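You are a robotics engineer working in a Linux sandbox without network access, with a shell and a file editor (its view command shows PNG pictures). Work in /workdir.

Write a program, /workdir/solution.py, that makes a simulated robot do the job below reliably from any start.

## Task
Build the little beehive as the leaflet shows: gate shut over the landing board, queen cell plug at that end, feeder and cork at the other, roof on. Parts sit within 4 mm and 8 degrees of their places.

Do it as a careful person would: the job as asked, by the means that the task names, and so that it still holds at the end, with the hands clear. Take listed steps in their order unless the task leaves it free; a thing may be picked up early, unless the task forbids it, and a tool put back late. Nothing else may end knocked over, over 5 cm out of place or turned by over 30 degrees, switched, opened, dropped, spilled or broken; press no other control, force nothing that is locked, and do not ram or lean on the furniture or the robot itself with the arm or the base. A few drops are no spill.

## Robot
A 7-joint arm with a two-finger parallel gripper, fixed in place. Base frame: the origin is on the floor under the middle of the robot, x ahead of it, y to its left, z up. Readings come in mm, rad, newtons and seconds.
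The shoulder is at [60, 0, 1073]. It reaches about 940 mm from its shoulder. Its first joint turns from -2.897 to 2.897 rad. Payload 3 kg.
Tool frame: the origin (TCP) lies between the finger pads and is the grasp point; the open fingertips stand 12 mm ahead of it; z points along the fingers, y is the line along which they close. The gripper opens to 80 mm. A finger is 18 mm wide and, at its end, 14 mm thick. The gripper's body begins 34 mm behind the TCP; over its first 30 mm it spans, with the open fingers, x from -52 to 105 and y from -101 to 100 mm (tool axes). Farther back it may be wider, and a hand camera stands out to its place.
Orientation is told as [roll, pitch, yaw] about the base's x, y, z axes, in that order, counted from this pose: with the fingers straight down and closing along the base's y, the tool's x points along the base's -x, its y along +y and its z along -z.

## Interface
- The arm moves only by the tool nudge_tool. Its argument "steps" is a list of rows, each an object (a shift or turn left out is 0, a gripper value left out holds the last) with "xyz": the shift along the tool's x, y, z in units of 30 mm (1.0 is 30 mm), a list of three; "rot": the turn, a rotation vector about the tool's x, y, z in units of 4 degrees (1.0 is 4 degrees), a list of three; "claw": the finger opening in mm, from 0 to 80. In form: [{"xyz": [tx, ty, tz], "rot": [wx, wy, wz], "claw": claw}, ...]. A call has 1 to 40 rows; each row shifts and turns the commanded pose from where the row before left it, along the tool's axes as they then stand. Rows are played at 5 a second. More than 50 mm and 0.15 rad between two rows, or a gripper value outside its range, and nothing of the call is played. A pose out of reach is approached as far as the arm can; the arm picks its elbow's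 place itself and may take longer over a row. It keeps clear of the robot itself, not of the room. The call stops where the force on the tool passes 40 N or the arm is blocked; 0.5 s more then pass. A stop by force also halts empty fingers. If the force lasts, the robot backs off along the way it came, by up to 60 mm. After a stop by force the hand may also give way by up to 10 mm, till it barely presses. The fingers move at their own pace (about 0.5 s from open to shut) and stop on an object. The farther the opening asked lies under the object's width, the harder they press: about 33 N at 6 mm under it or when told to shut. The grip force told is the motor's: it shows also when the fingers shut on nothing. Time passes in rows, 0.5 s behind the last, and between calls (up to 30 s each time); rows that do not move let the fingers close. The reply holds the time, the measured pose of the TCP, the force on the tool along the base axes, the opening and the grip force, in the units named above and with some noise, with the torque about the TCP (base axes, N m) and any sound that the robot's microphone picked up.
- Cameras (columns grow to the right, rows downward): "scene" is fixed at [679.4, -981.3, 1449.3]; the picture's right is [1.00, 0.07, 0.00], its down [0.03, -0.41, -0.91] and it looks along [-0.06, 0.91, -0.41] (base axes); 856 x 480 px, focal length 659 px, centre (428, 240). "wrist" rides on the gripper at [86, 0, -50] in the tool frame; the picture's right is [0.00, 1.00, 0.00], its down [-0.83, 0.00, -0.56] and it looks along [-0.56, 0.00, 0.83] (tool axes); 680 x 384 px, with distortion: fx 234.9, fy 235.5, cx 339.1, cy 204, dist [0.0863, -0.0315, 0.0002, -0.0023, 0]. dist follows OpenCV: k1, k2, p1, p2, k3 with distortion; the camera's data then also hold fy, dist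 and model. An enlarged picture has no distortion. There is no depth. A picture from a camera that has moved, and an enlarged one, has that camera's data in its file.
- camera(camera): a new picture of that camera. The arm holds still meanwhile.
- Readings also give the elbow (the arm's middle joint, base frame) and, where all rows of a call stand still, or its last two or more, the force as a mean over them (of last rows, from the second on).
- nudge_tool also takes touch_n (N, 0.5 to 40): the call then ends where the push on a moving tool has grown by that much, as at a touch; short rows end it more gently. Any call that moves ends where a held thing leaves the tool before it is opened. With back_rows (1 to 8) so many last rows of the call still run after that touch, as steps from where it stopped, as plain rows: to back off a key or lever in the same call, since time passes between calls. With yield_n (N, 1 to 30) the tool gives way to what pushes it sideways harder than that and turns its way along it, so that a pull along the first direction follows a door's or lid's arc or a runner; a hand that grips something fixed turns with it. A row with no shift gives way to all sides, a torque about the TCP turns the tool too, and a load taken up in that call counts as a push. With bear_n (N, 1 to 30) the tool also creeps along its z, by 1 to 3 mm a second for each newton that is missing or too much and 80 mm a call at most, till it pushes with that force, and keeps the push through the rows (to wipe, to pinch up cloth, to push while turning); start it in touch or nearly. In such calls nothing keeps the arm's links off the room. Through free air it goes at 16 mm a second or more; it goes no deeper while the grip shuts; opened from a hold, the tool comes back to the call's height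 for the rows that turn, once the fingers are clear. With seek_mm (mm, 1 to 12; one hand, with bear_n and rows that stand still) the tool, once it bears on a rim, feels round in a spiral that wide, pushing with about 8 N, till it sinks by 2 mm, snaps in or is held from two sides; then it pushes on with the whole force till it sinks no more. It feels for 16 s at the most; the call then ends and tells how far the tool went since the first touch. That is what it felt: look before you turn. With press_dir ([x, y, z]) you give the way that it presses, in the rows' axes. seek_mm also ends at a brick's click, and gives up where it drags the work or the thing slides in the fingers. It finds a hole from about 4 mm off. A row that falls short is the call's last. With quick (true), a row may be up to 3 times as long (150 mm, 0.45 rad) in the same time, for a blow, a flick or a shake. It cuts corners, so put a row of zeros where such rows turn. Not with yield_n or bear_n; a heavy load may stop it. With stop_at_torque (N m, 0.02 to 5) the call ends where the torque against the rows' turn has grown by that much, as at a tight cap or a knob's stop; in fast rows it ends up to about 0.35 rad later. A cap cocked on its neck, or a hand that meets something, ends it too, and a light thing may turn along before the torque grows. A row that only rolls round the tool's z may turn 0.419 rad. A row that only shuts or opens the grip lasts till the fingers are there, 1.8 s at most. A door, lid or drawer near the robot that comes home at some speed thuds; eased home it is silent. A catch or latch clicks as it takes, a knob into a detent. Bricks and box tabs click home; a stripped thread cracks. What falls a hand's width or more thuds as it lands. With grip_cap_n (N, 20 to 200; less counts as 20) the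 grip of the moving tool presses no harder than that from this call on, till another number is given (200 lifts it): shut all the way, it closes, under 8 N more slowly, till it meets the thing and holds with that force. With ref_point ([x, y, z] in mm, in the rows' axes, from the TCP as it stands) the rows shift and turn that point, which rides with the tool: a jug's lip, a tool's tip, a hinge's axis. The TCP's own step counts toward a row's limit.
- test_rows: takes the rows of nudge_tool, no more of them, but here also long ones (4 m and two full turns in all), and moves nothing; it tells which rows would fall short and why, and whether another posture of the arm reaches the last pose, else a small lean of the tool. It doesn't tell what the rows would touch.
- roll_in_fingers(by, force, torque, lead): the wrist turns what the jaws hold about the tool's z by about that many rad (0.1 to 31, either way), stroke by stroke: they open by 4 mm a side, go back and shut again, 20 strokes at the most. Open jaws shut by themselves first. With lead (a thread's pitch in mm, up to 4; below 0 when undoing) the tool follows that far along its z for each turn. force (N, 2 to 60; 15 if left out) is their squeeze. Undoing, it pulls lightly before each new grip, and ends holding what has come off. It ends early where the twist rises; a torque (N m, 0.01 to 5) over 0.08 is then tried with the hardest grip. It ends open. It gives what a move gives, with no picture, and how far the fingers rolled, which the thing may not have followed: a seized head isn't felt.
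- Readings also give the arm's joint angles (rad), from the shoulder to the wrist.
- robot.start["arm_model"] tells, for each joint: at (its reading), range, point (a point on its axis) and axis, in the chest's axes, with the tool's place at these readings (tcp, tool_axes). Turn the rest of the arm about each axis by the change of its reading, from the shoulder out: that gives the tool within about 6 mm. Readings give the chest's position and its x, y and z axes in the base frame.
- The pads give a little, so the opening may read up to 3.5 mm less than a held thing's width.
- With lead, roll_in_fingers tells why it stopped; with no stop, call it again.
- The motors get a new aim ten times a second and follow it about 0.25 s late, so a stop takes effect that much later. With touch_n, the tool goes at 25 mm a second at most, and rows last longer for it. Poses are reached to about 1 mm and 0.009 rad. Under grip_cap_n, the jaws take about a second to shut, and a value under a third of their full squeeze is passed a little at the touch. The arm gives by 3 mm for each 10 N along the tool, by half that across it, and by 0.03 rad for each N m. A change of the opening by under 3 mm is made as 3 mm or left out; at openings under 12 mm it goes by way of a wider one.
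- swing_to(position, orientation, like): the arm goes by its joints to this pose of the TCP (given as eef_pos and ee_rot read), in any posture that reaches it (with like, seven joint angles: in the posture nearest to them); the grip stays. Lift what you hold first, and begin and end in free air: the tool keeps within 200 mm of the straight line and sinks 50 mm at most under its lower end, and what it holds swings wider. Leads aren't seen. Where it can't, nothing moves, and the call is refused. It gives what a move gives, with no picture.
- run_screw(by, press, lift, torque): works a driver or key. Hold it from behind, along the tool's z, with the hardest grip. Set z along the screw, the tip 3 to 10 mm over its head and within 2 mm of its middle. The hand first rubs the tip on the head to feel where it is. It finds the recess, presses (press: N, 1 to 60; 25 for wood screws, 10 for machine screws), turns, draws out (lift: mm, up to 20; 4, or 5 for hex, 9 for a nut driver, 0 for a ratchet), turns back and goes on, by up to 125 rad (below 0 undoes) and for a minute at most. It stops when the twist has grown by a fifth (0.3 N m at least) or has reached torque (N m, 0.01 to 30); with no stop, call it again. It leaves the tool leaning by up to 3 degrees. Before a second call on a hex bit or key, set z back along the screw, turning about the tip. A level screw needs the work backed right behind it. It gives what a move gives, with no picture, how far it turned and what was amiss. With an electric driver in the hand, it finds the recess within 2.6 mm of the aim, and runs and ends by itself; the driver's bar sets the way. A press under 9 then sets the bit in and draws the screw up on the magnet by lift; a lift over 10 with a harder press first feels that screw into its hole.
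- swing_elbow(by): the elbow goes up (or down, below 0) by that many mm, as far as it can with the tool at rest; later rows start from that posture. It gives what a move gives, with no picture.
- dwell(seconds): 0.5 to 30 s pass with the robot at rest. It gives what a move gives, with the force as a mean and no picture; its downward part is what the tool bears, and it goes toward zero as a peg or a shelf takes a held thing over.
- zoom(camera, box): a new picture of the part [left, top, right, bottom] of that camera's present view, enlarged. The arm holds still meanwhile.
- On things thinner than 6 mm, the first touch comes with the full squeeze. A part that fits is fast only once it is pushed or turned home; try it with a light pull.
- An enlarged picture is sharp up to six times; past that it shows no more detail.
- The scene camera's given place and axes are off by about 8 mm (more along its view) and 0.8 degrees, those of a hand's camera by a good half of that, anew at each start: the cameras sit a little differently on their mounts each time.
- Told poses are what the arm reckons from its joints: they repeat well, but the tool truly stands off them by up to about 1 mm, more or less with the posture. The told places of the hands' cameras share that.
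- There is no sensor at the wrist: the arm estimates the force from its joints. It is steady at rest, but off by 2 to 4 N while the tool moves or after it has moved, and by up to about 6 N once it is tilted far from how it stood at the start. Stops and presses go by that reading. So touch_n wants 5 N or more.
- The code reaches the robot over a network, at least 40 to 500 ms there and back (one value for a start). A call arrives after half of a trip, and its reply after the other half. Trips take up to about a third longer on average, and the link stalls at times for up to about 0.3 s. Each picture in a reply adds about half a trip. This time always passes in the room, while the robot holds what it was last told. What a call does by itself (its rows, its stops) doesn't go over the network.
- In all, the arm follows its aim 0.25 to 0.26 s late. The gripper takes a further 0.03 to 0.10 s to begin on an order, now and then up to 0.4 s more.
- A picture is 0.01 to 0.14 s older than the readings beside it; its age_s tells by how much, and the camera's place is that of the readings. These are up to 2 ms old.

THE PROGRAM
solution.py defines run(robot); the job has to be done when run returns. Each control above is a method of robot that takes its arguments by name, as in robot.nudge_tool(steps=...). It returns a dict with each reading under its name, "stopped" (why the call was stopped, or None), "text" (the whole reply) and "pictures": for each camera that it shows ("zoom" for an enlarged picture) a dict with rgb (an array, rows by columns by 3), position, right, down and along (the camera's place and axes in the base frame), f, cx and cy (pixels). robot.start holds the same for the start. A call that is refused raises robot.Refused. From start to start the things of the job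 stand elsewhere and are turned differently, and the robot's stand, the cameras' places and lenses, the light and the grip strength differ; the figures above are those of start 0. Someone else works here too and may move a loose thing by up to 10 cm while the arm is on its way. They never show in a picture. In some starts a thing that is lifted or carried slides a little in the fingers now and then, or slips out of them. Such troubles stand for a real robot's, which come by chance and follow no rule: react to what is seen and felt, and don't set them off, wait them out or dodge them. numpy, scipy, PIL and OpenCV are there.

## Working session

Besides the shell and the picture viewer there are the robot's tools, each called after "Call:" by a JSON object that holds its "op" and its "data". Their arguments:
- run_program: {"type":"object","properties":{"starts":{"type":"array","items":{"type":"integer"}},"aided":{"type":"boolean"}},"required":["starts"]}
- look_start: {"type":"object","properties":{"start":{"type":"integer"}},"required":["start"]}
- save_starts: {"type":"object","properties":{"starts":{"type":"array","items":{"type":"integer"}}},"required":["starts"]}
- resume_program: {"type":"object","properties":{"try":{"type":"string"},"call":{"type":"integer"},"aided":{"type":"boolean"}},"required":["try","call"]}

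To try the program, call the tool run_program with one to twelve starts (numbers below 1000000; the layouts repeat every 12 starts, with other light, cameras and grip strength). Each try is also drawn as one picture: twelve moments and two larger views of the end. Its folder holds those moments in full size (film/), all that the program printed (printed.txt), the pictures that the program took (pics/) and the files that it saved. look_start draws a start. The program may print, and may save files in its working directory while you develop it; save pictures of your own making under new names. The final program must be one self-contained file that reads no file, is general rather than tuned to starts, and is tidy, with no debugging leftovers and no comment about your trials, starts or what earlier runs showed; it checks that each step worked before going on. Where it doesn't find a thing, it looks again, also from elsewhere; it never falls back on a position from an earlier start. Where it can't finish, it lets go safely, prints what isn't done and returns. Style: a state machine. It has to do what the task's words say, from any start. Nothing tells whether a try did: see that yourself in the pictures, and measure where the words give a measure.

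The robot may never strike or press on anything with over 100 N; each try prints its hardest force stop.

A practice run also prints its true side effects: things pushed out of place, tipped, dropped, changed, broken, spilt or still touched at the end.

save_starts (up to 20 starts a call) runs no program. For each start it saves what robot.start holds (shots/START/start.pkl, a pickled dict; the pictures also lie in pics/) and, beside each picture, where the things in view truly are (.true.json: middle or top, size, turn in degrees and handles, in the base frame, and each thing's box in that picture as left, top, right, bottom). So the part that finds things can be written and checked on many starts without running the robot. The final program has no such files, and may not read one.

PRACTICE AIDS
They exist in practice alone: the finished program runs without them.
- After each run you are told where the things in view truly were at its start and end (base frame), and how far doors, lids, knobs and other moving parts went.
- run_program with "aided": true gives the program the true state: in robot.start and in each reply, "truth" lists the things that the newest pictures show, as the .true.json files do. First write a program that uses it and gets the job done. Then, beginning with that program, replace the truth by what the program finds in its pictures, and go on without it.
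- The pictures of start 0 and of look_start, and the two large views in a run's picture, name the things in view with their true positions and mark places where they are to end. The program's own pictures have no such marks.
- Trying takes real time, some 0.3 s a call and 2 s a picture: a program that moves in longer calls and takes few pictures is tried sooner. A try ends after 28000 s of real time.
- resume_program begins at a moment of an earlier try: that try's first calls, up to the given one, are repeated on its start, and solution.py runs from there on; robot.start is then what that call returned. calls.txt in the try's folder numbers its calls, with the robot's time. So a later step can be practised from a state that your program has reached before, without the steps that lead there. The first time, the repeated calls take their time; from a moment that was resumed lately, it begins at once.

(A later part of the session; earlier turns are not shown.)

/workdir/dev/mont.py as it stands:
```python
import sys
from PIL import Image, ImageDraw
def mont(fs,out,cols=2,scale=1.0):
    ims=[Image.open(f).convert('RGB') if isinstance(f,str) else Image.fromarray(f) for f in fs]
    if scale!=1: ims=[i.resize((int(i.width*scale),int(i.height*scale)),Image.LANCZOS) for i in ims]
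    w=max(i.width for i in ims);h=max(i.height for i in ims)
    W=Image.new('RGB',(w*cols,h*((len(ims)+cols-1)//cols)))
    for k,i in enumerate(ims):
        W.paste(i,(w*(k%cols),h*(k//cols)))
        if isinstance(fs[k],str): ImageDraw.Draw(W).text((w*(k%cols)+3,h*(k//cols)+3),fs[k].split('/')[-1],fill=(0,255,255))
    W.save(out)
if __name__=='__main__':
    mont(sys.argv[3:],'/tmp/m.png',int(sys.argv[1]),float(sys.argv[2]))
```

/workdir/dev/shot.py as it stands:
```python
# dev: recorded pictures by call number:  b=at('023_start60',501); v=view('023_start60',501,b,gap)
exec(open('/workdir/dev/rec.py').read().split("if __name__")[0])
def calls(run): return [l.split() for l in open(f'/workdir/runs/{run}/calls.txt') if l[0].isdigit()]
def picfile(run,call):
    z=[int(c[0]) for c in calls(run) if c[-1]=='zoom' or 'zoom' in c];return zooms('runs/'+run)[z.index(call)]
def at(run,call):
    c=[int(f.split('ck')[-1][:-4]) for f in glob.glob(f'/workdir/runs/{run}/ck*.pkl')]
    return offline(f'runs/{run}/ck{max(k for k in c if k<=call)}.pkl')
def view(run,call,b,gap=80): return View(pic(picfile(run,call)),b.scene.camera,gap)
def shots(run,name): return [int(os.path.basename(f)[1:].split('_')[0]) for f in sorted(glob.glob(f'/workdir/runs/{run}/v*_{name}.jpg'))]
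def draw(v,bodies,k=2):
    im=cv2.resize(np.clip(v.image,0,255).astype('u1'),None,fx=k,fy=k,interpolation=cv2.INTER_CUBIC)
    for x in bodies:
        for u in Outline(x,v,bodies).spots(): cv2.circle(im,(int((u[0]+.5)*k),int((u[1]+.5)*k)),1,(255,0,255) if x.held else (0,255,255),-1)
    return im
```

```bash
cd /workdir; cat src/80_build.py
```

```text
# ---------------------------------------------------------------- the leaflet's steps


@dataclasses.dataclass
class Step:
    """A part and its place: on the hive, between its side walls, or on an earlier step's part.

    Where the fingers have no room at that place, the part is let go a little aside.
    """
    name: str
    kind: str
    on: str
    place: np.ndarray
    berth: dict
    aside: np.ndarray = dataclasses.field(default_factory=shift)


WALL = dict(stops=(148, 132), tolerance=(0.55, 0.55))
HUNG = dict(stops=(110, 15), opening=3.4, room=-1.5, force=5)
LOOSE = dict(tolerance=(0.7, 0.7), opening=4.4, room=-0.5, force=5)
PEG = dict(stops=(50, 14), tolerance=(0.25, 0.25), force=8, seated=6.5)
STEPS = [
    Step("first side wall", "side", "hive", shift(66, 0, FLOOR_TOP) @ turn("z", 90), WALL),
    Step("second side wall", "side", "hive", shift(-66, 0, FLOOR_TOP) @ turn("z", 90), WALL),
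    Step("entrance wall", "entrance", "hive", shift(0, -74, FLOOR_TOP), WALL),
    Step("blue wall", "blue", "hive", shift(0, 74, FLOOR_TOP), WALL),
    Step("gate", "gate", "entrance wall", shift(y=-8.65), dict(tolerance=(0.4, 1.2), drop=True, room=0.5, force=5, slant=-0.14),
         shift(0, -1.2, 85) @ turn("x", 3.7) @ shift(z=-85)),
    Step("first frame", "frame", "walls", shift(0, -45, 38), dict(LOOSE, stops=(100, 8)), shift(0, 14.5, 10)),
    Step("second frame", "frame", "walls", shift(0, -15, 38), HUNG),
    Step("third frame", "frame", "walls", shift(0, 15, 38), HUNG),
    Step("feeder", "feeder", "walls", shift(0, 45, 38), dict(LOOSE, stops=(95, 8), drop=True), shift(0, -11, 17.5)),
    Step("first cover", "cover", "walls", shift(0, -29.9, 116), dict(LOOSE, stops=(55, 8), drop=True), shift(0, 17, 4.5)),
    Step("second cover", "cover", "walls", shift(0, 29.3, 116), dict(LOOSE, stops=(40, 8), drop=True),
         shift(0, 0.6, 23) @ turn("x", 14)),
    Step("queen cell plug", "plug", "first cover", shift(z=16), PEG),
    Step("cork", "cork", "second cover", shift(z=16), PEG),
    Step("roof", "roof", "hive", shift(z=131), dict(stops=(45,), tolerance=(0.8, 0.8))),
]

# How parts are apt to come to rest short of their places.
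HITCHES = {
    "gate": [shift(z=height) for height in (10, 20, 30, 40)],
    "first frame": [shift(0, 14.5, 10)],
    "feeder": [shift(0, -11, 10)],
    "first cover": [shift(y=17)],
    "second cover": [shift(0, y + 28 * side, 8) @ turn("x", -18 * side) @ shift(0, -28 * side, -8) for y, side in ((-4, 1), (3, -1))],
    "queen cell plug": [shift(z=height) for height in (4, 9)],
    "cork": [shift(z=height) for height in (4, 9)],
}

IN_HAND = spread(1.0, 0.35, 1.0, 0.35, 1.2, 0.35)
SLID_IN_HAND = spread(6, 0.4, 6, 0.4, 8, 0.4)
SEARCH_PATTERN = [(0, 0), (0.7, 0), (-0.7, 0), (0, 0.7), (0, -0.7), (1.3, 0), (-1.3, 0), (0, 1.3), (0, -1.3)]
MOST_SETBACKS = 8


def misplacement(body, pose, goal):
    """How far the body's middle is from where the goal has it, and by how many degrees it is turned."""
    offset = apply(inv(goal) @ pose, body.shape.middle) - body.shape.middle
    if SYMMETRY.get(body.kind) is ALL_ROUND:
        return offset, angle_between(pose[:3, 2], goal[:3, 2])
    return offset, min(apart(pose, goal @ turn("z", yaw))[1] for yaw in SYMMETRY.get(body.kind, (0, 180)))


class Builder:
    """The state machine.  Each state is a method that returns the next one."""

    def __init__(self, robot):
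        self.scene = Scene(robot)
        self.arm, self.planner = self.scene.arm, Planner(self.scene)
        self.built = {}
        self.step = self.part = self.hold = self.grip = self.home = self.berth = self.once_released = None
        self.hand_views, self.trouble = [], ""
        self.setbacks = self.moves = 0

    def run(self, state=None):
        state = state or self.survey
        while state:
            try:
                log("STATE", state.__name__, self.step and self.step.name)
                state = state()
            except (Setback, self.arm.robot.Refused) as trouble:
                log("SETBACK", trouble)
                self.setbacks += 1
                self.trouble = str(trouble)
                state = self.recover if self.setbacks <= MOST_SETBACKS + 3 else self.give_up

    # -- where things belong

    @property
    def hive(self):
        return self.scene.one("hive")

    def seat(self, step):
        """The body that the step's part goes onto, and the part's pose in that body's frame."""
        if step.on == "walls":
            first, second = (apply(inv(self.hive.pose) @ self.built[name].pose, 95 * UP)
                             for name in ("first side wall", "second side wall"))
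            return self.hive, shift(*(first + second)[:2] / 2) @ turn("z", heading(first - second)) @ step.place
        return self.built.get(step.on, self.hive), step.place

    def berths(self):
        """Where the part may be let go.  The gate's foot is led along its wall into the rails, where it slides home."""
        step, part = self.step, self.part
        anchor, place = self.seat(step)
        upright = (part.pose[2, 2] > 0.9) if not part.held else (abs(part.pose[2, 2]) > 0.93)
        if part.kind == "gate":
            place = inv(self.hive.pose) @ anchor.pose @ place @ step.aside
            return [Berth(self.hive, raised(place, height), (135 - height, 61 - height), price=height, **step.berth)
                    for height in (45, 46.3, 47.5)]
        if part.kind in PEGS and not upright:
            return Berth(anchor, raised(place, 4.5), (45, 24), (0.35, 0.35), drop=True, opening=6, room=1).turns(range(0, 360, 15))
        return Berth(anchor, place @ step.aside, **step.berth).turns(SYMMETRY.get(part.kind, (0, 180)))

    # -- states

    def survey(self):
        self.scene.survey()
        return self.choose

    def choose(self):
        """Takes the leaflet's next step and the nearest loose part for it."""
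        checkpoint(self)
        self.step = next((step for step in STEPS if step.name not in self.built), None)
        self.part, self.setbacks, self.moves = None, 0, 0
        return self.locate if self.step else self.finish

    def locate(self):
        """Makes sure that a part for the step is known; one that may lie in many ways gets a close look."""
        scene, kind = self.scene, self.step.kind
        if self.part is None:
            loose = [body for body in scene.every(kind) if body not in self.built.values()]
            if not loose:
                scene.take_stock(scene.sweep(turned=-6 if self.setbacks % 2 else 4))
                raise Setback(f"the {self.step.name} was not in sight")
            self.part = min(loose, key=self.effort)
        if kind in ("gate", *PEGS):
            self.sight(self.part, scene.views_of(self.part, None, 200, 35))
        if kind in PEGS and self.part.pose[2, 2] < -0.9:
            self.part.pose = min((self.part.pose @ turn("z", yaw) for yaw in ALL_ROUND),
                                 key=lambda pose: min(self.planner.pick_cost(self.part, pose, hold) for hold in HOLDS[kind]))
        return self.plan

    def effort(self, body):
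        """Orders loose parts of one kind: first those that can be gripped, then the upright, then the nearer."""
        blocked = all(self.planner.pick_cost(body, body.pose, hold) == np.inf for hold in HOLDS[body.kind])
        return blocked, body.pose[2, 2] < 0.9, np.linalg.norm(body.middle - self.arm.shoulder)

    def plan(self):
        self.moves += 1
        if self.moves > 12:
            raise Setback(f"the {self.step.name} does not get to its place")
        route = self.planner.route(self.part, self.berths(), self.part.kind != "roof")
        if route:
            self.hold, self.berth = route
            self.once_released = self.check if self.berth.anchor else self.locate
            log("  route hold", six(self.hold.approach), "tool polar", self.arm.polar(self.part.pose @ self.hold.approach),
                "berth", self.berth.anchor and self.berth.anchor.kind, self.arm.polar(self.berth.pose @ self.hold.pose))
            return self.grasp
        return self.drag

    def sight(self, body, views, distance=3, angle=3):
        """Fits a resting body to new pictures, as it rested before or as it may have tilted."""
        before, lean = body.pose, LEANS.get(body.kind, 0.1)
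        if body.kind not in RACKED:
            body.put(self.scene.rested(body))
        fit_either(body, views, self.scene.bodies, spread(distance, distance, 0.4, *[min(lean, 0.7)] * 2, angle),
                   spread(distance, distance, 2.5, *[max(lean, 2)] * 2, angle), 0.18)
        merit = merit_of(body, views, self.scene.bodies)
        log("  sight", body.kind, round(merit, 2), six(inv(before) @ body.pose))
        overlay(views[-1], self.scene.bodies, "sight_" + body.kind)
        if merit < (FOUND - 0.12 if body.kind in PEGS and len(views) == 1 else FOUND):
            body.put(before)
            body.lost = True
            raise Setback(f"the {body.kind} is not where it was")
        sunk = self.scene.table - apply(body.pose, body.shape.points)[:, 2].min()
        if body.kind in PEGS and body.pose[2, 2] > 0.98:
            sunk = self.scene.rested(body)[2, 3] - body.pose[2, 3]
        body.put(raised(body.pose, max(0, sunk)))

    def grasp(self):
        """Looks at the part once more from just above it, grips it and lifts it."""
        scene, arm, part, hold = self.scene, self.arm, self.part, self.hold
        arm.fingers(hold.opening)
        scene.travel(standoff(part.pose @ hold.approach))
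        for _ in range(3):
            before = part.pose
            self.sight(part, [scene.shoot(part)])
            if max(apart(before, part.pose)) < 3:
                break
            if self.planner.pick_cost(part, part.pose, hold) == np.inf:
                return self.plan
            arm.go(standoff(part.pose @ hold.approach), rest=1)
        tool = part.pose @ hold.approach
        arm.go(standoff(tool, 28))
        if not arm.feel(tool, 8, 25):
            arm.move(standoff(tool))
            raise Setback(f"the fingers met something at the {self.step.name}")
        arm.fingers(0)
        log("  gap", arm.gap)
        if not -4.5 < arm.gap - hold.width < 2.5:
            arm.fingers(hold.opening)
            arm.move(standoff(tool))
            raise Setback(f"the fingers missed the {self.step.name}")
        if part in self.hive.riders:
            self.hive.riders.remove(part)
        else:
            self.home = Berth(None, part.pose, (35,), (0.7, 0.7), opening=hold.opening - hold.width, room=1, force=5)
        self.grip = part.pose = inv(hold.pose)
        self.hand_views = []
        part.held = True
        arm.go(raised(tool, 35), speed=60)
        return self.carry

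    def still_held(self):
        if self.arm.gap < max(self.hold.width - 6, 1.5):
            self.part.pose, self.part.held = self.arm.pose @ self.part.pose, False
            raise Setback(f"the {self.step.name} slipped out of the fingers")

    def tool_for(self, height, offset=(0, 0)):
        return self.berth.over(height) @ shift(*offset) @ inv(self.part.pose)

    def carry(self):
        """Takes the part over its berth; it comes down to the hive only if that is still in its place."""
        scene, tool = self.scene, self.tool_for(self.berth.stops[0])
        self.still_held()
        if self.berth.anchor and self.part.kind != "roof":
            scene.travel(self.arm.within_reach(scene.lifted(tool, CRUISE - 6), 4))
            self.still_held()
            scene.confirm(self.hive, [scene.shoot(self.hive)])
        scene.travel(self.tool_for(self.berth.stops[0]))
        return self.insert

    def sight_in_hand(self, view):
        """Fits the held part to the picture, as it was gripped or as it may have slid since."""
        part, bodies = self.part, self.scene.bodies
        part.pose = self.grip
        if fit_either(part, [view], bodies, IN_HAND, SLID_IN_HAND):
            log("  SLID")
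            self.grip, self.hand_views = part.pose, []
        self.hand_views = self.hand_views[:2] + [view]
        settle({part: IN_HAND}, self.hand_views, bodies)
        return edge_share(part, [view], bodies)

    def line_up(self, height, offset):
        """Brings the held part over its berth, by pictures that show both."""
        scene, part, berth = self.scene, self.part, self.berth
        for share in (1, 0.8, 0.6, 0.6, 0.6):
            self.arm.go(blend(self.arm.aim, self.tool_for(height, offset), share), speed=90, rest=1)
            self.still_held()
            mouth = Body(part.kind, raised(berth.pose, berth.stops[-1] - 10))
            view = scene.shoot(part, mouth, margin=30)
            last = height == berth.stops[-1]
            merit = 0 if last and berth.slant else self.sight_in_hand(view)
            moved, seen = np.zeros(6), 0
            if berth.anchor and part.kind != "roof":
                start = berth.anchor.pose
                seen = fit(berth.anchor, [view], scene.bodies, on_table(1.5, 0.7))
                moved = six(inv(start) @ berth.anchor.pose)
            error = inv(self.tool_for(height, offset) @ part.pose) @ view.tool @ part.pose
            points = part.shape.points[part.shape.points[:, 2] < part.shape.low[2] + 5] if berth.anchor else part.shape.points
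            miss = abs(apply(error, points) - points)[:, :2].max(0)
            log("  line", round(height), "miss", miss, six(error), "merit %.2f" % merit, "grip", six(part.pose @ self.hold.pose), "anchor %.2f" % seen, moved[[0, 1, 5]])
            overlay(view, scene.bodies, "line_" + part.kind)
            if (miss < np.minimum(np.multiply(berth.tolerance, 1 if last else 4), 2)).all():
                return

    def insert(self):
        """Lines the part up and feels its way down; where it catches, tries again a little to the side."""
        arm, berth = self.arm, self.berth
        for height in berth.stops[:-1]:
            self.line_up(height, (0, 0))
        for offset in SEARCH_PATTERN if berth.anchor else berth.search:
            self.line_up(berth.stops[-1], offset)
            start = arm.aim
            end = raised(start, self.tool_for(0 if berth.drop else -3)[2, 3] - start[2, 3])
            for force in (berth.force, berth.force + 5):
                arm.feel(end, force, 25)
                self.still_held()
                height = arm.pose[2, 3] - self.tool_for(0)[2, 3]
                log("  down", offset, "height %.1f" % height, arm.force)
                if height < berth.seated:
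                    return self.release
                if height > berth.stops[-1] - 8:
                    break
            arm.go(start, speed=60)
        if not berth.anchor:
            self.planner.uneven.append(berth.pose)
        raise Setback(f"the {self.step.name} does not go in")

    def release(self):
        arm, part, berth = self.arm, self.part, self.berth
        arm.fingers(self.hold.width + berth.opening)
        part.pose, part.held = berth.pose, False
        if berth.anchor:
            self.hive.riders.append(part)
        arm.go(raised(arm.aim, 25), speed=50)
        arm.go(self.arm.within_reach(raised(arm.aim, 45), 4), rest=1)
        return self.once_released

    def measure(self):
        """Looks at the part on the hive from two sides; tells how far it is from its place."""
        scene, part = self.scene, self.part
        released = inv(self.hive.pose) @ part.pose
        anchor, place = self.seat(self.step)
        part.pose = anchor.pose @ place
        small = part.shape.radius < 40
        views = scene.views_of(part, None, 200 if small else 240, 75 if small else 55, 8)
        scene.confirm(self.hive, views)
        anchor, place = self.seat(self.step)
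        goal, results = anchor.pose @ place, []
        for guess in (goal, self.hive.pose @ released, *(goal @ hitch for hitch in HITCHES.get(self.step.name, ()))):
            part.pose = guess
            fit_either(part, views, scene.bodies, spread(1.5, 1.5, 1.5, 0.3, 0.3, 1), spread(2, 2, 3, 3, 3, 2))
            results.append((merit_of(part, views, scene.bodies) + 0.03 * (guess is goal), part.pose))
        merit, part.pose = max(results, key=lambda result: result[0])
        offset, angle = misplacement(part, part.pose, goal)
        log("  measure", np.round([m for m, _ in results], 2), offset, round(angle, 1))
        for k, view in enumerate(views):
            overlay(view, scene.bodies, "check%d_%s" % (k, part.kind))
        if merit < 0.5:
            self.hive.riders.remove(part)
            raise Setback(f"the {self.step.name} is not at its place")
        return offset, angle

    def check(self):
        """Accepts the step, or chooses how to set the part right."""
        offset, angle = self.measure()
        leeway = 1.25 if self.moves > 2 else 1
        if np.linalg.norm([*offset[:2], max(offset[2], 0)]) < 2.9 * leeway and angle < 5 * leeway:
            self.built[self.step.name] = self.part
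            return self.choose
        self.moves += 1
        if self.moves > 12:
            raise Setback(f"the {self.step.name} does not get to its place")
        if self.step.on == "walls" and np.linalg.norm(offset) < 30:
            return self.centre if abs(offset[0]) > max(2, *abs(offset[1:])) and self.part.kind != "cover" else self.shove
        if np.linalg.norm(offset[:2]) < 4 and angle < 8 and self.part.kind in ("gate", *PEGS):
            return self.press
        return self.locate

    def push(self, goal, start, end, tips, opening):
        """Lowers the fingertips to the height at the start and pushes on to the end, both in the goal's frame."""
        scene, arm = self.scene, self.arm
        spots = start, end, end + 4 * unit(start - end)
        tools = [[goal @ shift(*spot, tips + FINGERTIP) @ turn("z", yaw) @ DOWN for spot in spots] for yaw in ACROSS]
        start, end, back = min(tools, key=lambda poses: self.planner.strain(poses[0]))
        arm.fingers(opening)
        scene.travel(raised(start, 50))
        scene.confirm(self.hive, [scene.shoot(self.hive)])
        arm.go(raised(start, 22))
        if arm.feel(start, 6, 25):
            arm.feel(end, 10, 12)
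            log("  shoved", arm.force, six(inv(end) @ arm.pose))
            arm.move(back, speed=30)
        arm.go(raised(arm.aim, 60))
        return self.check

    def shove(self):
        """Pushes a part along the side walls, with the sides of the open fingers, until it is home."""
        part, (anchor, place) = self.part, self.seat(self.step)
        relative = inv(anchor.pose @ place) @ part.pose
        points, way = apply(relative, part.shape.cloud), -np.sign(apply(relative, part.shape.middle)[1])
        tips = (135.5 if self.step.name == "second cover" else 126) - place[2, 3]
        points = points[(points[:, 2] > tips) & (abs(points[:, 0]) < 45)]
        if not len(points):
            return self.locate
        start, end = (points[:, 1] * way).min() - 13, (part.shape.points[:, 1] * way).min() - 8.3
        return self.push(anchor.pose @ place, np.array([0, way * start]), np.array([0, way * end]), tips, 44)

    def centre(self):
        """Pushes a hanging part, by the ear that sticks out of the side wall, to the hive's middle."""
        anchor, place = self.seat(self.step)
        offset = apply(inv(anchor.pose @ place) @ self.part.pose, self.part.shape.middle)[0]
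        end = np.array([np.sign(offset) * 86.0, 0])
        return self.push(anchor.pose @ place, end + (offset + 4 * np.sign(offset), 0), end, 76, 0)

    def press(self):
        """Presses a part home with the shut fingers."""
        scene, arm, part = self.scene, self.arm, self.part
        anchor, place = self.seat(self.step)
        point, end = (apply(pose, [0, -11 if part.kind == "gate" else 0, part.shape.high[2]]) for pose in (part.pose, anchor.pose @ place))
        yaws = ACROSS if part.kind == "gate" else ALL_ROUND
        tools = [shift(*point + FINGERTIP * UP) @ turn("z", heading(self.hive.pose[:3, 0]) + yaw) @ DOWN for yaw in yaws]
        tool = min(tools, key=lambda pose: self.planner.strain(pose) - scene.room_for(hand_shape(0), raised(pose, -8), [part]) / 5)
        arm.fingers(0)
        scene.travel(raised(tool, 45))
        arm.go(raised(tool, 6))
        arm.feel(raised(tool, end[2] - point[2] - 12), 10 if part.kind == "gate" else min(15 + 8 * self.moves, 39), 15)
        log("  pressed", arm.force, six(inv(tool) @ arm.pose))
        arm.go(raised(tool, 60))
        return self.check

    def drag(self):
        """Draws the part, if it is out of reach or hemmed in, or else a neighbour over the table by its top."""
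        scene, arm = self.scene, self.arm
        choices = itertools.starmap(self.planner.dragging, self.planner.pulls(self.part, self.berths()))
        part, tool, stroke = next(filter(None, choices), (None, None, None))
        if part is None:
            raise Setback(f"there is no grip on the {self.step.name}")
        log("  drag", part.kind, arm.polar(tool), stroke)
        arm.fingers(0)
        scene.travel(standoff(tool, 40))
        before = part.pose
        self.sight(part, [scene.shoot(part)])
        if max(apart(before, part.pose)) > 8:
            return self.plan
        arm.go(raised(tool, 8))
        arm.feel(raised(tool, -10), 6, 15)
        down, touched = (inv(arm.aim)[:3, :3] @ -UP).tolist(), arm.pose
        arm.follow([arm.aim] * 4 + divide(arm.aim, [shift(*stroke) @ arm.aim], 6), bear_n=7 if part.kind in PEGS else 10, press_dir=down)
        arm.aim, stroke = arm.pose, (arm.pose - touched)[:3, 3] * (1, 1, 0)
        arm.move(raised(arm.aim, 20))
        arm.move(standoff(arm.aim, 50))
        start = part.pose
        part.pose = shift(*stroke * (0.5 if part.kind in PEGS else 0.85)) @ part.pose
        self.sight(part, scene.views_of(part, (0,), 240, 40), 10, 5)
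        log("  dragged", (part.pose - start)[:3, 3], six(inv(start) @ part.pose)[3:])
        return self.plan

    def recover(self):
        """Sets a held part down, gets the hand clear and finds the hive and the part anew."""
        scene, arm, part = self.scene, self.arm, self.part
        if scene.load:
            self.still_held()
            arm.move(arm.within_reach(scene.lifted(arm.aim, CRUISE), 4), speed=60)
            self.berth, self.once_released = self.planner.refuge(part, self.hold.width, self.home), self.recover
            if not self.berth:
                raise Setback(f"there is no place to set the {self.step.name} down")
            return self.carry
        arm.move(arm.within_reach(scene.lifted(arm.aim, CRUISE), 4), speed=100)
        if self.setbacks > MOST_SETBACKS:
            return self.give_up
        if abs(arm.joints[2]) > 1:
            arm.move(scene.lifted(arm.aim, CRUISE + 170))
            arm.untwine()
        if not self.step:
            return self.survey
        if fit(self.hive, scene.views_of(self.hive, (0,), 300), scene.bodies, on_table(3, 1.5)) < STILL_THERE:
            scene.refind(self.hive)
        if part in self.hive.riders:
            return self.check
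        for body in [body for body in scene.bodies if body.lost] or [part] * bool(part):
            scene.refind(body)
            log("  refound", body.kind, body.middle.round(), "up", body.pose[2, :3])
        self.part = None
        return self.locate

    def finish(self):
        self.arm.move(self.arm.within_reach(self.scene.lifted(self.arm.aim, CRUISE + 80)))
        print("The hive is built.")

    def give_up(self):
        """Lets go of a held part where it first touches below, and tells what is not done."""
        scene, arm = self.scene, self.arm
        with contextlib.suppress(arm.robot.Refused):
            if scene.load:
                arm.feel(raised(arm.aim, -scene.lowest(arm.aim) - 3), 5, 25)
                arm.fingers(self.hold.width + 8)
            arm.move(raised(arm.aim, 100), speed=60)
        print("Not done:", ", ".join(step.name for step in STEPS if step.name not in self.built), "-", self.trouble)


def run(robot):
    Builder(robot).run()
```

```bash
cd /workdir; cat dev/devtail.py; cat dev/refind.py; cat dev/inject.py; cat inj; cat mk
```

```text
# ---- dev instrumentation
import pickle as _pk, time as _time, os as _os
from PIL import Image as _Im
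_LOG=open('log.txt','w');_T0=_time.time();_N=[0]
np.set_printoptions(precision=2,suppress=True,linewidth=200)
def log(*a):
    print('[%d %ds]'%(_N[0],_time.time()-_T0),*a,file=_LOG,flush=True)
class _Spy:
    def __init__(s,r): s.r=r;s.start=r.start;s.Refused=r.Refused;s.truth=r.start.get('truth')
    def __getattr__(s,n):
        f=getattr(s.r,n)
        def g(**k):
            _N[0]+=1;rep=f(**k)
            if rep.get('truth'): s.truth=rep['truth']
            if rep.get('stopped'): log('  stop:',rep['stopped'],np.round(rep['ft_force'],1))
            if n=='nudge_tool' and ('short' in rep['text'] or DEV.get('verbose')): log('  text:',rep['text'][:300].replace(chr(10),' | '))
            return rep
        return g
def six(T):
    u=untwist(T);return np.r_[u[:3],np.degrees(u[3:])]
def overlay(view,bodies,name,k=2):
    im=cv2.resize(np.clip(view.image,0,255).astype('u1'),None,fx=k,fy=k,interpolation=cv2.INTER_CUBIC)
    for b in bodies:
        if b.kind in('rack',): continue
        for u in Outline(b,view,bodies).spots(): cv2.circle(im,(int((u[0]+.5)*k),int((u[1]+.5)*k)),1,(255,0,255) if b.held else (0,255,255),-1)
    _Im.fromarray(im).save('v%03d_%s.jpg'%(_N[0],name),quality=88)
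def checkpoint(b):
    sc=b.scene;c=sc.camera;ix=sc.bodies.index
    _pk.dump(dict(bodies=[(x.kind,x.pose,[ix(r) for r in x.riders]) for x in sc.bodies],built={k:ix(v) for k,v in b.built.items()},table=sc.table,bearing=sc.bearing,outposts=sc.outposts,ground=sc.ground,
        error=c.error,seat=c.seat,tone=c.table_tone,lens={k:(v if k!='rgb' else np.zeros(v.shape,'u1')) for k,v in c.lens.items()},shoulder=b.arm.shoulder),open('ck%d.pkl'%(_N[0]+_BASE[0]),'wb'))
    log('CHECKPOINT',_N[0]+_BASE[0],len(b.built),'table %.1f'%sc.table)
_BASE=[0]
def restore(robot,path):
    d=_pk.load(open(path,'rb'));_BASE[0]=int(path.split('ck')[-1][:-4])
    rep=robot.dwell(seconds=.5);st=dict(robot.start);st.update(rep)
    st['pictures']=dict(wrist=d['lens'],scene=dict(position=[0,0,2000.],along=[.1,0,-1.]));st['arm_model']=dict(point=[d['shoulder']-st['chest position']]);robot.start=st
    b=Builder(robot);sc=b.scene;c=sc.camera
    sc.bodies=[Body(k if k!='rack' else 'cork',p if k!='rack' else shift(z=-999)) for k,p,_ in d['bodies']]
    for x,(_,_,r) in zip(sc.bodies,d['bodies']): x.riders=[sc.bodies[i] for i in r]
    b.built={k:sc.bodies[i] for k,i in d['built'].items()};sc.table=d['table'];sc.bearing=d['bearing'];sc.outposts=d['outposts'];sc.ground=d.get('ground',cv2.convexHull(np.float32(sc.outposts)))
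    sc.bodies=[x for x in sc.bodies if x.pose[2,3]>0]
    c.error,c.seat,c.table_tone=d['error'],d['seat'],d['tone'];c.seats=[0]*20
    return b
def run(robot):
    robot=_Spy(robot)
    global MOST_SETBACKS
    MOST_SETBACKS=DEV.get('setbacks',MOST_SETBACKS)
    if DEV.get('steps'): del STEPS[DEV['steps']:]
    if DEV.get('ck'): b=restore(robot,DEV['ck']);b.run(b.choose)
    else: Builder(robot).run()
# replay the looks of a refind:  python3 dev/refind.py RUN kind call:n:x,y,z:half ...
exec(open('/workdir/dev/shot.py').read())
def before(run,call,n,b):
    z=[int(c[0]) for c in calls(run) if 'zoom' in c and int(c[0])<=call][-n:];return [view(run,c,b) for c in z]
def show(b,body,views,res,k=.5):
    keep=body.pose;body.pose=res.pose;ims=[cv2.resize(draw(v,[body]+b.scene.besides(body)),None,fx=k,fy=k) for v in views];body.pose=keep;return ims
if __name__=='__main__':
    run,kind=sys.argv[1:3];ims=[]
    for spec in sys.argv[3:]:
        call,n,mid,half=spec.split(':');b=at(run,int(call));sc=b.scene;body=[x for x in sc.every(kind) if x not in b.built.values()][0]
        vs=before(run,int(call),int(n),b);t0=time.time()
        res=sc.sightings(body,vs,np.array(eval(mid),float),int(half))
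        print(run,spec,'%.0fs'%(time.time()-t0),*['%.2f %s %s'%(m,f.middle.round(),f.pose[2,:3].round(2)) for m,f in res[:4]],sep=' | ')
        ims+=show(b,body,vs[:4],res[0][1])
    ims+=[ims[0]*0]*(-len(ims)%4)
    cv2.imwrite('/tmp/m.png',np.vstack([np.hstack(ims[k:k+4]) for k in range(0,len(ims),4)])[...,::-1])
# dev: open the fingers once in mid-carry for some steps, then let the normal recovery run
_carry,_giveup=Builder.carry,Builder.give_up
def carry(self):
    if self.step.name not in DROPS: return _carry(self)
    DROPS.remove(self.step.name)
    sc,arm,part=self.scene,self.arm,self.part;robot=arm.robot
    goal=arm.within_reach(sc.lifted(self.tool_for(self.berth.stops[0]),CRUISE-6),4)
    way=divide(arm.aim,sc.way_to(goal,arm.aim),34)
    k=min(len(way)-1,int(RNG.integers(*DEV.get('rows',(0,7)))))
    rows=rows_through(arm.aim,way[:k+1]);rows[k]['claw']=min(80,self.hold.width+10)
    arm.note(robot.nudge_tool(steps=rows));arm.aim=arm.pose
    log('INJECT',self.step.name,k,'of',len(way),'low %.0f'%sc.lowest(arm.aim))
    arm.move(arm.within_reach(sc.lifted(raised(arm.aim,60),CRUISE),4));arm.fingers(0)
    part.pose=inv(arm.pose)@way[k]@part.pose
    raise Setback('injected')
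def give_up(self):
    log('GIVEUP',self.step and self.step.name,self.trouble)
    if not self.step or self.scene.load or self.step.kind in('side','blue','entrance'): return _giveup(self)
    STEPS[:]=[s for s in STEPS if s is not self.step and s.on!=self.step.name and s.kind!='roof']
    return self.choose
Builder.carry,Builder.give_up=carry,give_up
_run=run
def run(robot):
    global DROPS,RNG
    RNG=np.random.default_rng(int(robot.start['pictures']['wrist']['rgb'].sum()))
    DROPS={str(RNG.choice(n.split('|'))) for n in DEV['drops']};log(DROPS)
    _run(robot)
#!/bin/sh
# ./inj RUN : what followed each injected drop
for f in runs/$1*/log.txt; do echo "== $(basename $(dirname $f)) $(tail -1 $f | cut -c1-14)"; grep -E "INJECT|refound|SETBACK|GIVEUP|CHECKPOINT|route hold|  drag |STATE (press|shove|centre)" $f | python3 -c "
import sys,re
on=False;out=''
for l in sys.stdin:
    n=l.split()[0][1:];l=re.sub(r' +',' ',l.split(']',1)[1].strip()).replace('[ ','[')
    if l.startswith('INJECT'): on=True;out='['+n+'] '+l[7:];continue
    if l.startswith('SETBACK') and not on and 'injected' not in l: on=True;out='['+n+'] NOMINAL'
    if not on or 'injected' in l or 'slipped out' in l and 'NOMINAL' not in out: continue
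    if l.startswith('CHECKPOINT'): print(' ',out+' OK');on=False
    elif l.startswith('GIVEUP'): print(' ',out+' **GIVEUP');on=False
    elif l.startswith('refound'): out+=' >found'+l[l.index('['):].replace('. ',' ').replace('.]',']')
    elif l.startswith('route'): out+=' >'+('stage' if 'berth None' in l else 'place')
    elif l.startswith('drag'): out+=' >drag'
    elif l.startswith('STATE'): out+=' >'+l.split()[1]
    else: out+=' !'+n+':'+l[8:].replace('the ','')[:34]
if on: print(' ',out+' ...')
"; done | cut -c1-${W:-330}
#!/bin/sh
# ./mk "dict(steps=4,setbacks=1,ck='/workdir/runs/x/ck33.pkl')"
cd /workdir; (cat src/*.py dev/devtail.py; echo "DEV=${1:-dict()}") > solution.py; python3 -m py_compile solution.py && wc -l solution.py
```

```bash
cd /workdir; cat dev/shot.py; cat dev/sim.py; grep -n -E "refind|INJECT|GIVEUP|CHECKPOINT|SETBACK" runs/028_start12/log.txt | cut -c1-170 | tail -32; ls runs/028_start12/*.pkl
```

```text
# dev: recorded pictures by call number:  b=at('023_start60',501); v=view('023_start60',501,b,gap)
exec(open('/workdir/dev/rec.py').read().split("if __name__")[0])
def calls(run): return [l.split() for l in open(f'/workdir/runs/{run}/calls.txt') if l[0].isdigit()]
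def picfile(run,call):
    z=[int(c[0]) for c in calls(run) if c[-1]=='zoom' or 'zoom' in c];return zooms('runs/'+run)[z.index(call)]
def at(run,call):
    c=[int(f.split('ck')[-1][:-4]) for f in glob.glob(f'/workdir/runs/{run}/ck*.pkl')]
    return offline(f'runs/{run}/ck{max(k for k in c if k<=call)}.pkl')
def view(run,call,b,gap=80): return View(pic(picfile(run,call)),b.scene.camera,gap)
def shots(run,name): return [int(os.path.basename(f)[1:].split('_')[0]) for f in sorted(glob.glob(f'/workdir/runs/{run}/v*_{name}.jpg'))]
def draw(v,bodies,k=2):
    im=cv2.resize(np.clip(v.image,0,255).astype('u1'),None,fx=k,fy=k,interpolation=cv2.INTER_CUBIC)
    for x in bodies:
        for u in Outline(x,v,bodies).spots(): cv2.circle(im,(int((u[0]+.5)*k),int((u[1]+.5)*k)),1,(255,0,255) if x.held else (0,255,255),-1)
    return im
# dev: offline planner harness:  exec(open('dev/sim.py').read()); b=offline('runs/x/ck150.pkl')
import sys,glob,os,pickle,time; sys.path.insert(0,'/workdir/dev')
from mont import mont
os.chdir('/tmp')
for _f in sorted(glob.glob('/workdir/src/*.py'))+['/workdir/dev/devtail.py']: exec(compile(open(_f).read(),_f,'exec'))
DEV={}
def log(*a): print(*a)
class Fake:
    class Refused(Exception): pass
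    def __init__(s):
        s.start=pickle.load(open('/workdir/shots/0/start.pkl','rb'))
    def dwell(s,**k): return {k:v for k,v in s.start.items() if k not in('pictures',)}
    def test_rows(s,**k): return {}
def offline(path): return restore(Fake(),os.path.join('/workdir',path))
def why(b,part,berths):
    P=b.planner
    for h in HOLDS[part.kind]:
        tool=part.pose@h.approach;hand=hand_shape(round(h.opening))
        print(six(h.approach).round(),'pick %.1f'%P.pick_cost(part,part.pose,h),'strain %.1f'%P.strain(tool),'low %.1f'%(apply(tool,hand.points)[:,2].min()-b.scene.table),'room %.1f'%b.scene.room_for(hand,tool,[part]),
          'self %.1f'%min(separation(hand,standoff(tool,d),part.shape,part.pose,9) for d in (0,15,40)),'place',np.round([P.place_cost(part,x,h) for x in berths[:4]],1),b.arm.polar(tool).round(1))
def topview(b,extra=(),k=0.9,size=(760,900)):
    R=turn('z',-heading(b.hive.middle-b.arm.shoulder));im=np.full((size[0],size[1],3),255,'u1')
    def px(p): q=apply(R,np.atleast_2d(p)-b.arm.shoulder);return np.c_[size[1]/2-q[:,1]*k,size[0]-(q[:,0]-280)*k].astype(np.int32)
    for shape,pose,col,name in [(x.shape,x.pose,(0,0,0) if x.kind!='rack' else (180,180,180),x.kind) for x in b.scene.bodies]+list(extra):
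        for so in shape.solids:
            c=apply(pose,[(x,y,z) for x,y in so.outline for z in(so.bottom,so.top)]);cv2.polylines(im,[cv2.convexHull(px(c))],True,col,1)
    cv2.polylines(im,[px(np.c_[b.scene.ground[:,0],np.zeros(len(b.scene.ground))])],True,(0,200,0),1)
    return im
486:[772 2394s] CHECKPOINT 772 9 table 740.4
506:[797 2436s] CHECKPOINT 797 10 table 740.4
515:[807 2458s] SETBACK the plug is not where it was
519:[828 2524s]   refind plug [623.  76. 750.] (np.float64(0.87), array([623.,  76., 750.]), array([ 0.  ,  1.  , -0.01]))
533:[844 2555s] INJECT queen cell plug 2 of 6 low 102
534:[846 2557s] SETBACK injected
536:[846 2557s] SETBACK the queen cell plug slipped out of the fingers
538:[866 2613s]   refind plug [599.  51. 751.] (np.float64(0.95), array([599.,  51., 750.]), array([-0.,  1., -0.]))
548:[876 2646s] SETBACK the plug is not where it was
552:[897 2705s]   refind plug [599.  51. 751.] (np.float64(0.95), array([599.,  51., 750.]), array([ 0.,  1., -0.]))
560:[906 2732s] SETBACK the plug is not where it was
564:[927 2788s]   refind plug [599.  51. 751.] (np.float64(0.95), array([599.,  51., 750.]), array([-0.,  1., -0.]))
578:[939 2819s] SETBACK the plug is not where it was
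581:[940 2820s] GIVEUP queen cell plug the plug is not where it was
583:[940 2820s] CHECKPOINT 940 10 table 740.4
594:[955 2838s] INJECT cork 3 of 17 low 176
595:[957 2840s] SETBACK injected
597:[957 2840s] SETBACK the cork slipped out of the fingers
599:[977 2897s]   refind cork [659. -43. 752.] (np.float64(0.62), array([658., -45., 746.]), array([-0.  ,  0.27,  0.96]))
604:[989 2935s]   refind cork [757.  42. 749.] (0.34, array([775.,  46., 750.]), array([ 0.,  1., -0.]))
607:[1000 2972s]   refind cork [701.  71. 752.] (0.33, array([709., 111., 751.]), array([-0.  ,  1.  , -0.01]))
612:[1030 3073s]   refind cork [659. -44. 745.] (np.float64(0.63), array([658., -45., 746.]), array([-0.  ,  0.26,  0.96]))
615:[1040 3109s]   refind cork [463. 385. 749.] (np.float64(0.46), array([465., 329., 761.]), array([-0.  ,  0.99, -0.15]))
620:[1051 3147s]   refind cork [328. 522. 751.] (0.22, array([242., 431., 750.]), array([-0.,  1.,  0.]))
641:[1074 3181s] SETBACK the arm did not arrive (stopped in row 3: the held thing left the tool; the commanded pose is now the measured one)
643:[1074 3181s] SETBACK the cork slipped out of the fingers
645:[1094 3236s]   refind cork [533. 307. 883.] (np.float64(0.79), array([533., 307., 883.]), array([-0.  ,  0.02, -1.  ]))
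651:[1099 3248s] SETBACK there is no grip on the cork
653:[1119 3304s]   refind cork [533. 307. 883.] (np.float64(0.82), array([533., 307., 883.]), array([ 0.  ,  0.01, -1.  ]))
659:[1124 3315s] SETBACK there is no grip on the cork
662:[1125 3315s] GIVEUP cork there is no grip on the cork
664:[1125 3315s] CHECKPOINT 1125 10 table 740.4
runs/028_start12/ck102.pkl
runs/028_start12/ck1125.pkl
runs/028_start12/ck128.pkl
runs/028_start12/ck154.pkl
runs/028_start12/ck318.pkl
runs/028_start12/ck359.pkl
runs/028_start12/ck421.pkl
runs/028_start12/ck449.pkl
runs/028_start12/ck49.pkl
runs/028_start12/ck693.pkl
runs/028_start12/ck73.pkl
runs/028_start12/ck772.pkl
runs/028_start12/ck797.pkl
runs/028_start12/ck940.pkl
```

```bash
cd /workdir; OMP_NUM_THREADS=1 python3 dev/refind.py 028_start12 cork 1030:4:658,-45,750:55 1094:4:533,307,883:55; sleep 200; for n in 00 01 02 03 04 05 06 07 08 09 10 11; do echo "== $n $(grep -c . /tmp/dry$n.txt) $(grep -E 'NO DRAG|MISSING|Error' /tmp/dry$n.txt) $(tail -1 /tmp/dry$n.txt | cut -c1-40)"; done
```

```text
028_start12 | 1030:4:658,-45,750:55 | 36s | 1.19 [659. -44. 751.] [ 0. -0. -1.] | 0.62 [659. -44. 744.] [-0.    0.12  0.99] | 0.62 [659. -44. 744.] [0.   0.11 0.99] | 0.61 [659. -44. 744.] [0.   0.11 0.99]
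028_start12 | 1094:4:533,307,883:55 | 37s | 0.81 [533. 307. 883.] [ 0.    0.02 -1.  ] | 0.80 [533. 307. 883.] [-0.    0.02 -1.  ] | 0.79 [533. 307. 883.] [-0.    0.02 -1.  ] | 0.54 [533. 307. 875.] [0.   0.13 0.99]
== 00 11  roof 0.1s hive hold 0 cost 1.4 1.3 [788.
== 01 11  roof 0.0s hive hold 0 cost 1.3 1.3 [785.
== 02 12  roof 0.0s hive hold 2 cost 2.7 1.5 [813.
== 03 11  roof 0.1s hive hold 0 cost 1.6 1.3 [790.
== 04 12  roof 0.0s hive hold 3 cost 3.7 1.5 [807.
== 05 12  roof 0.0s hive hold 2 cost 2.9 1.5 [822.
== 06 10  roof 0.0s hive hold 2 cost 4.1 1.5 [830.
== 07 12  roof 0.0s hive hold 3 cost 3.4 1.4 [823.
== 08 12  roof 0.1s hive hold 1 cost 1.5 1.4 [788.
== 09 14  roof 0.1s hive hold 1 cost 1.4 1.3 [786.
== 10 14  roof 0.0s hive hold 0 cost 1.5 1.3 [789.
== 11 14  roof 0.0s hive hold 2 cost 3.2 1.5 [804.
```

```bash
cd /workdir; ./mk "dict()"; rm -rf src_029; cp -r src src_029; df -h /workdir /tmp | tail -2
```

```text
2407 solution.py
/dev/vda        252G  4.0G   78G   5% /
/dev/vda        252G  4.0G   78G   5% /
```

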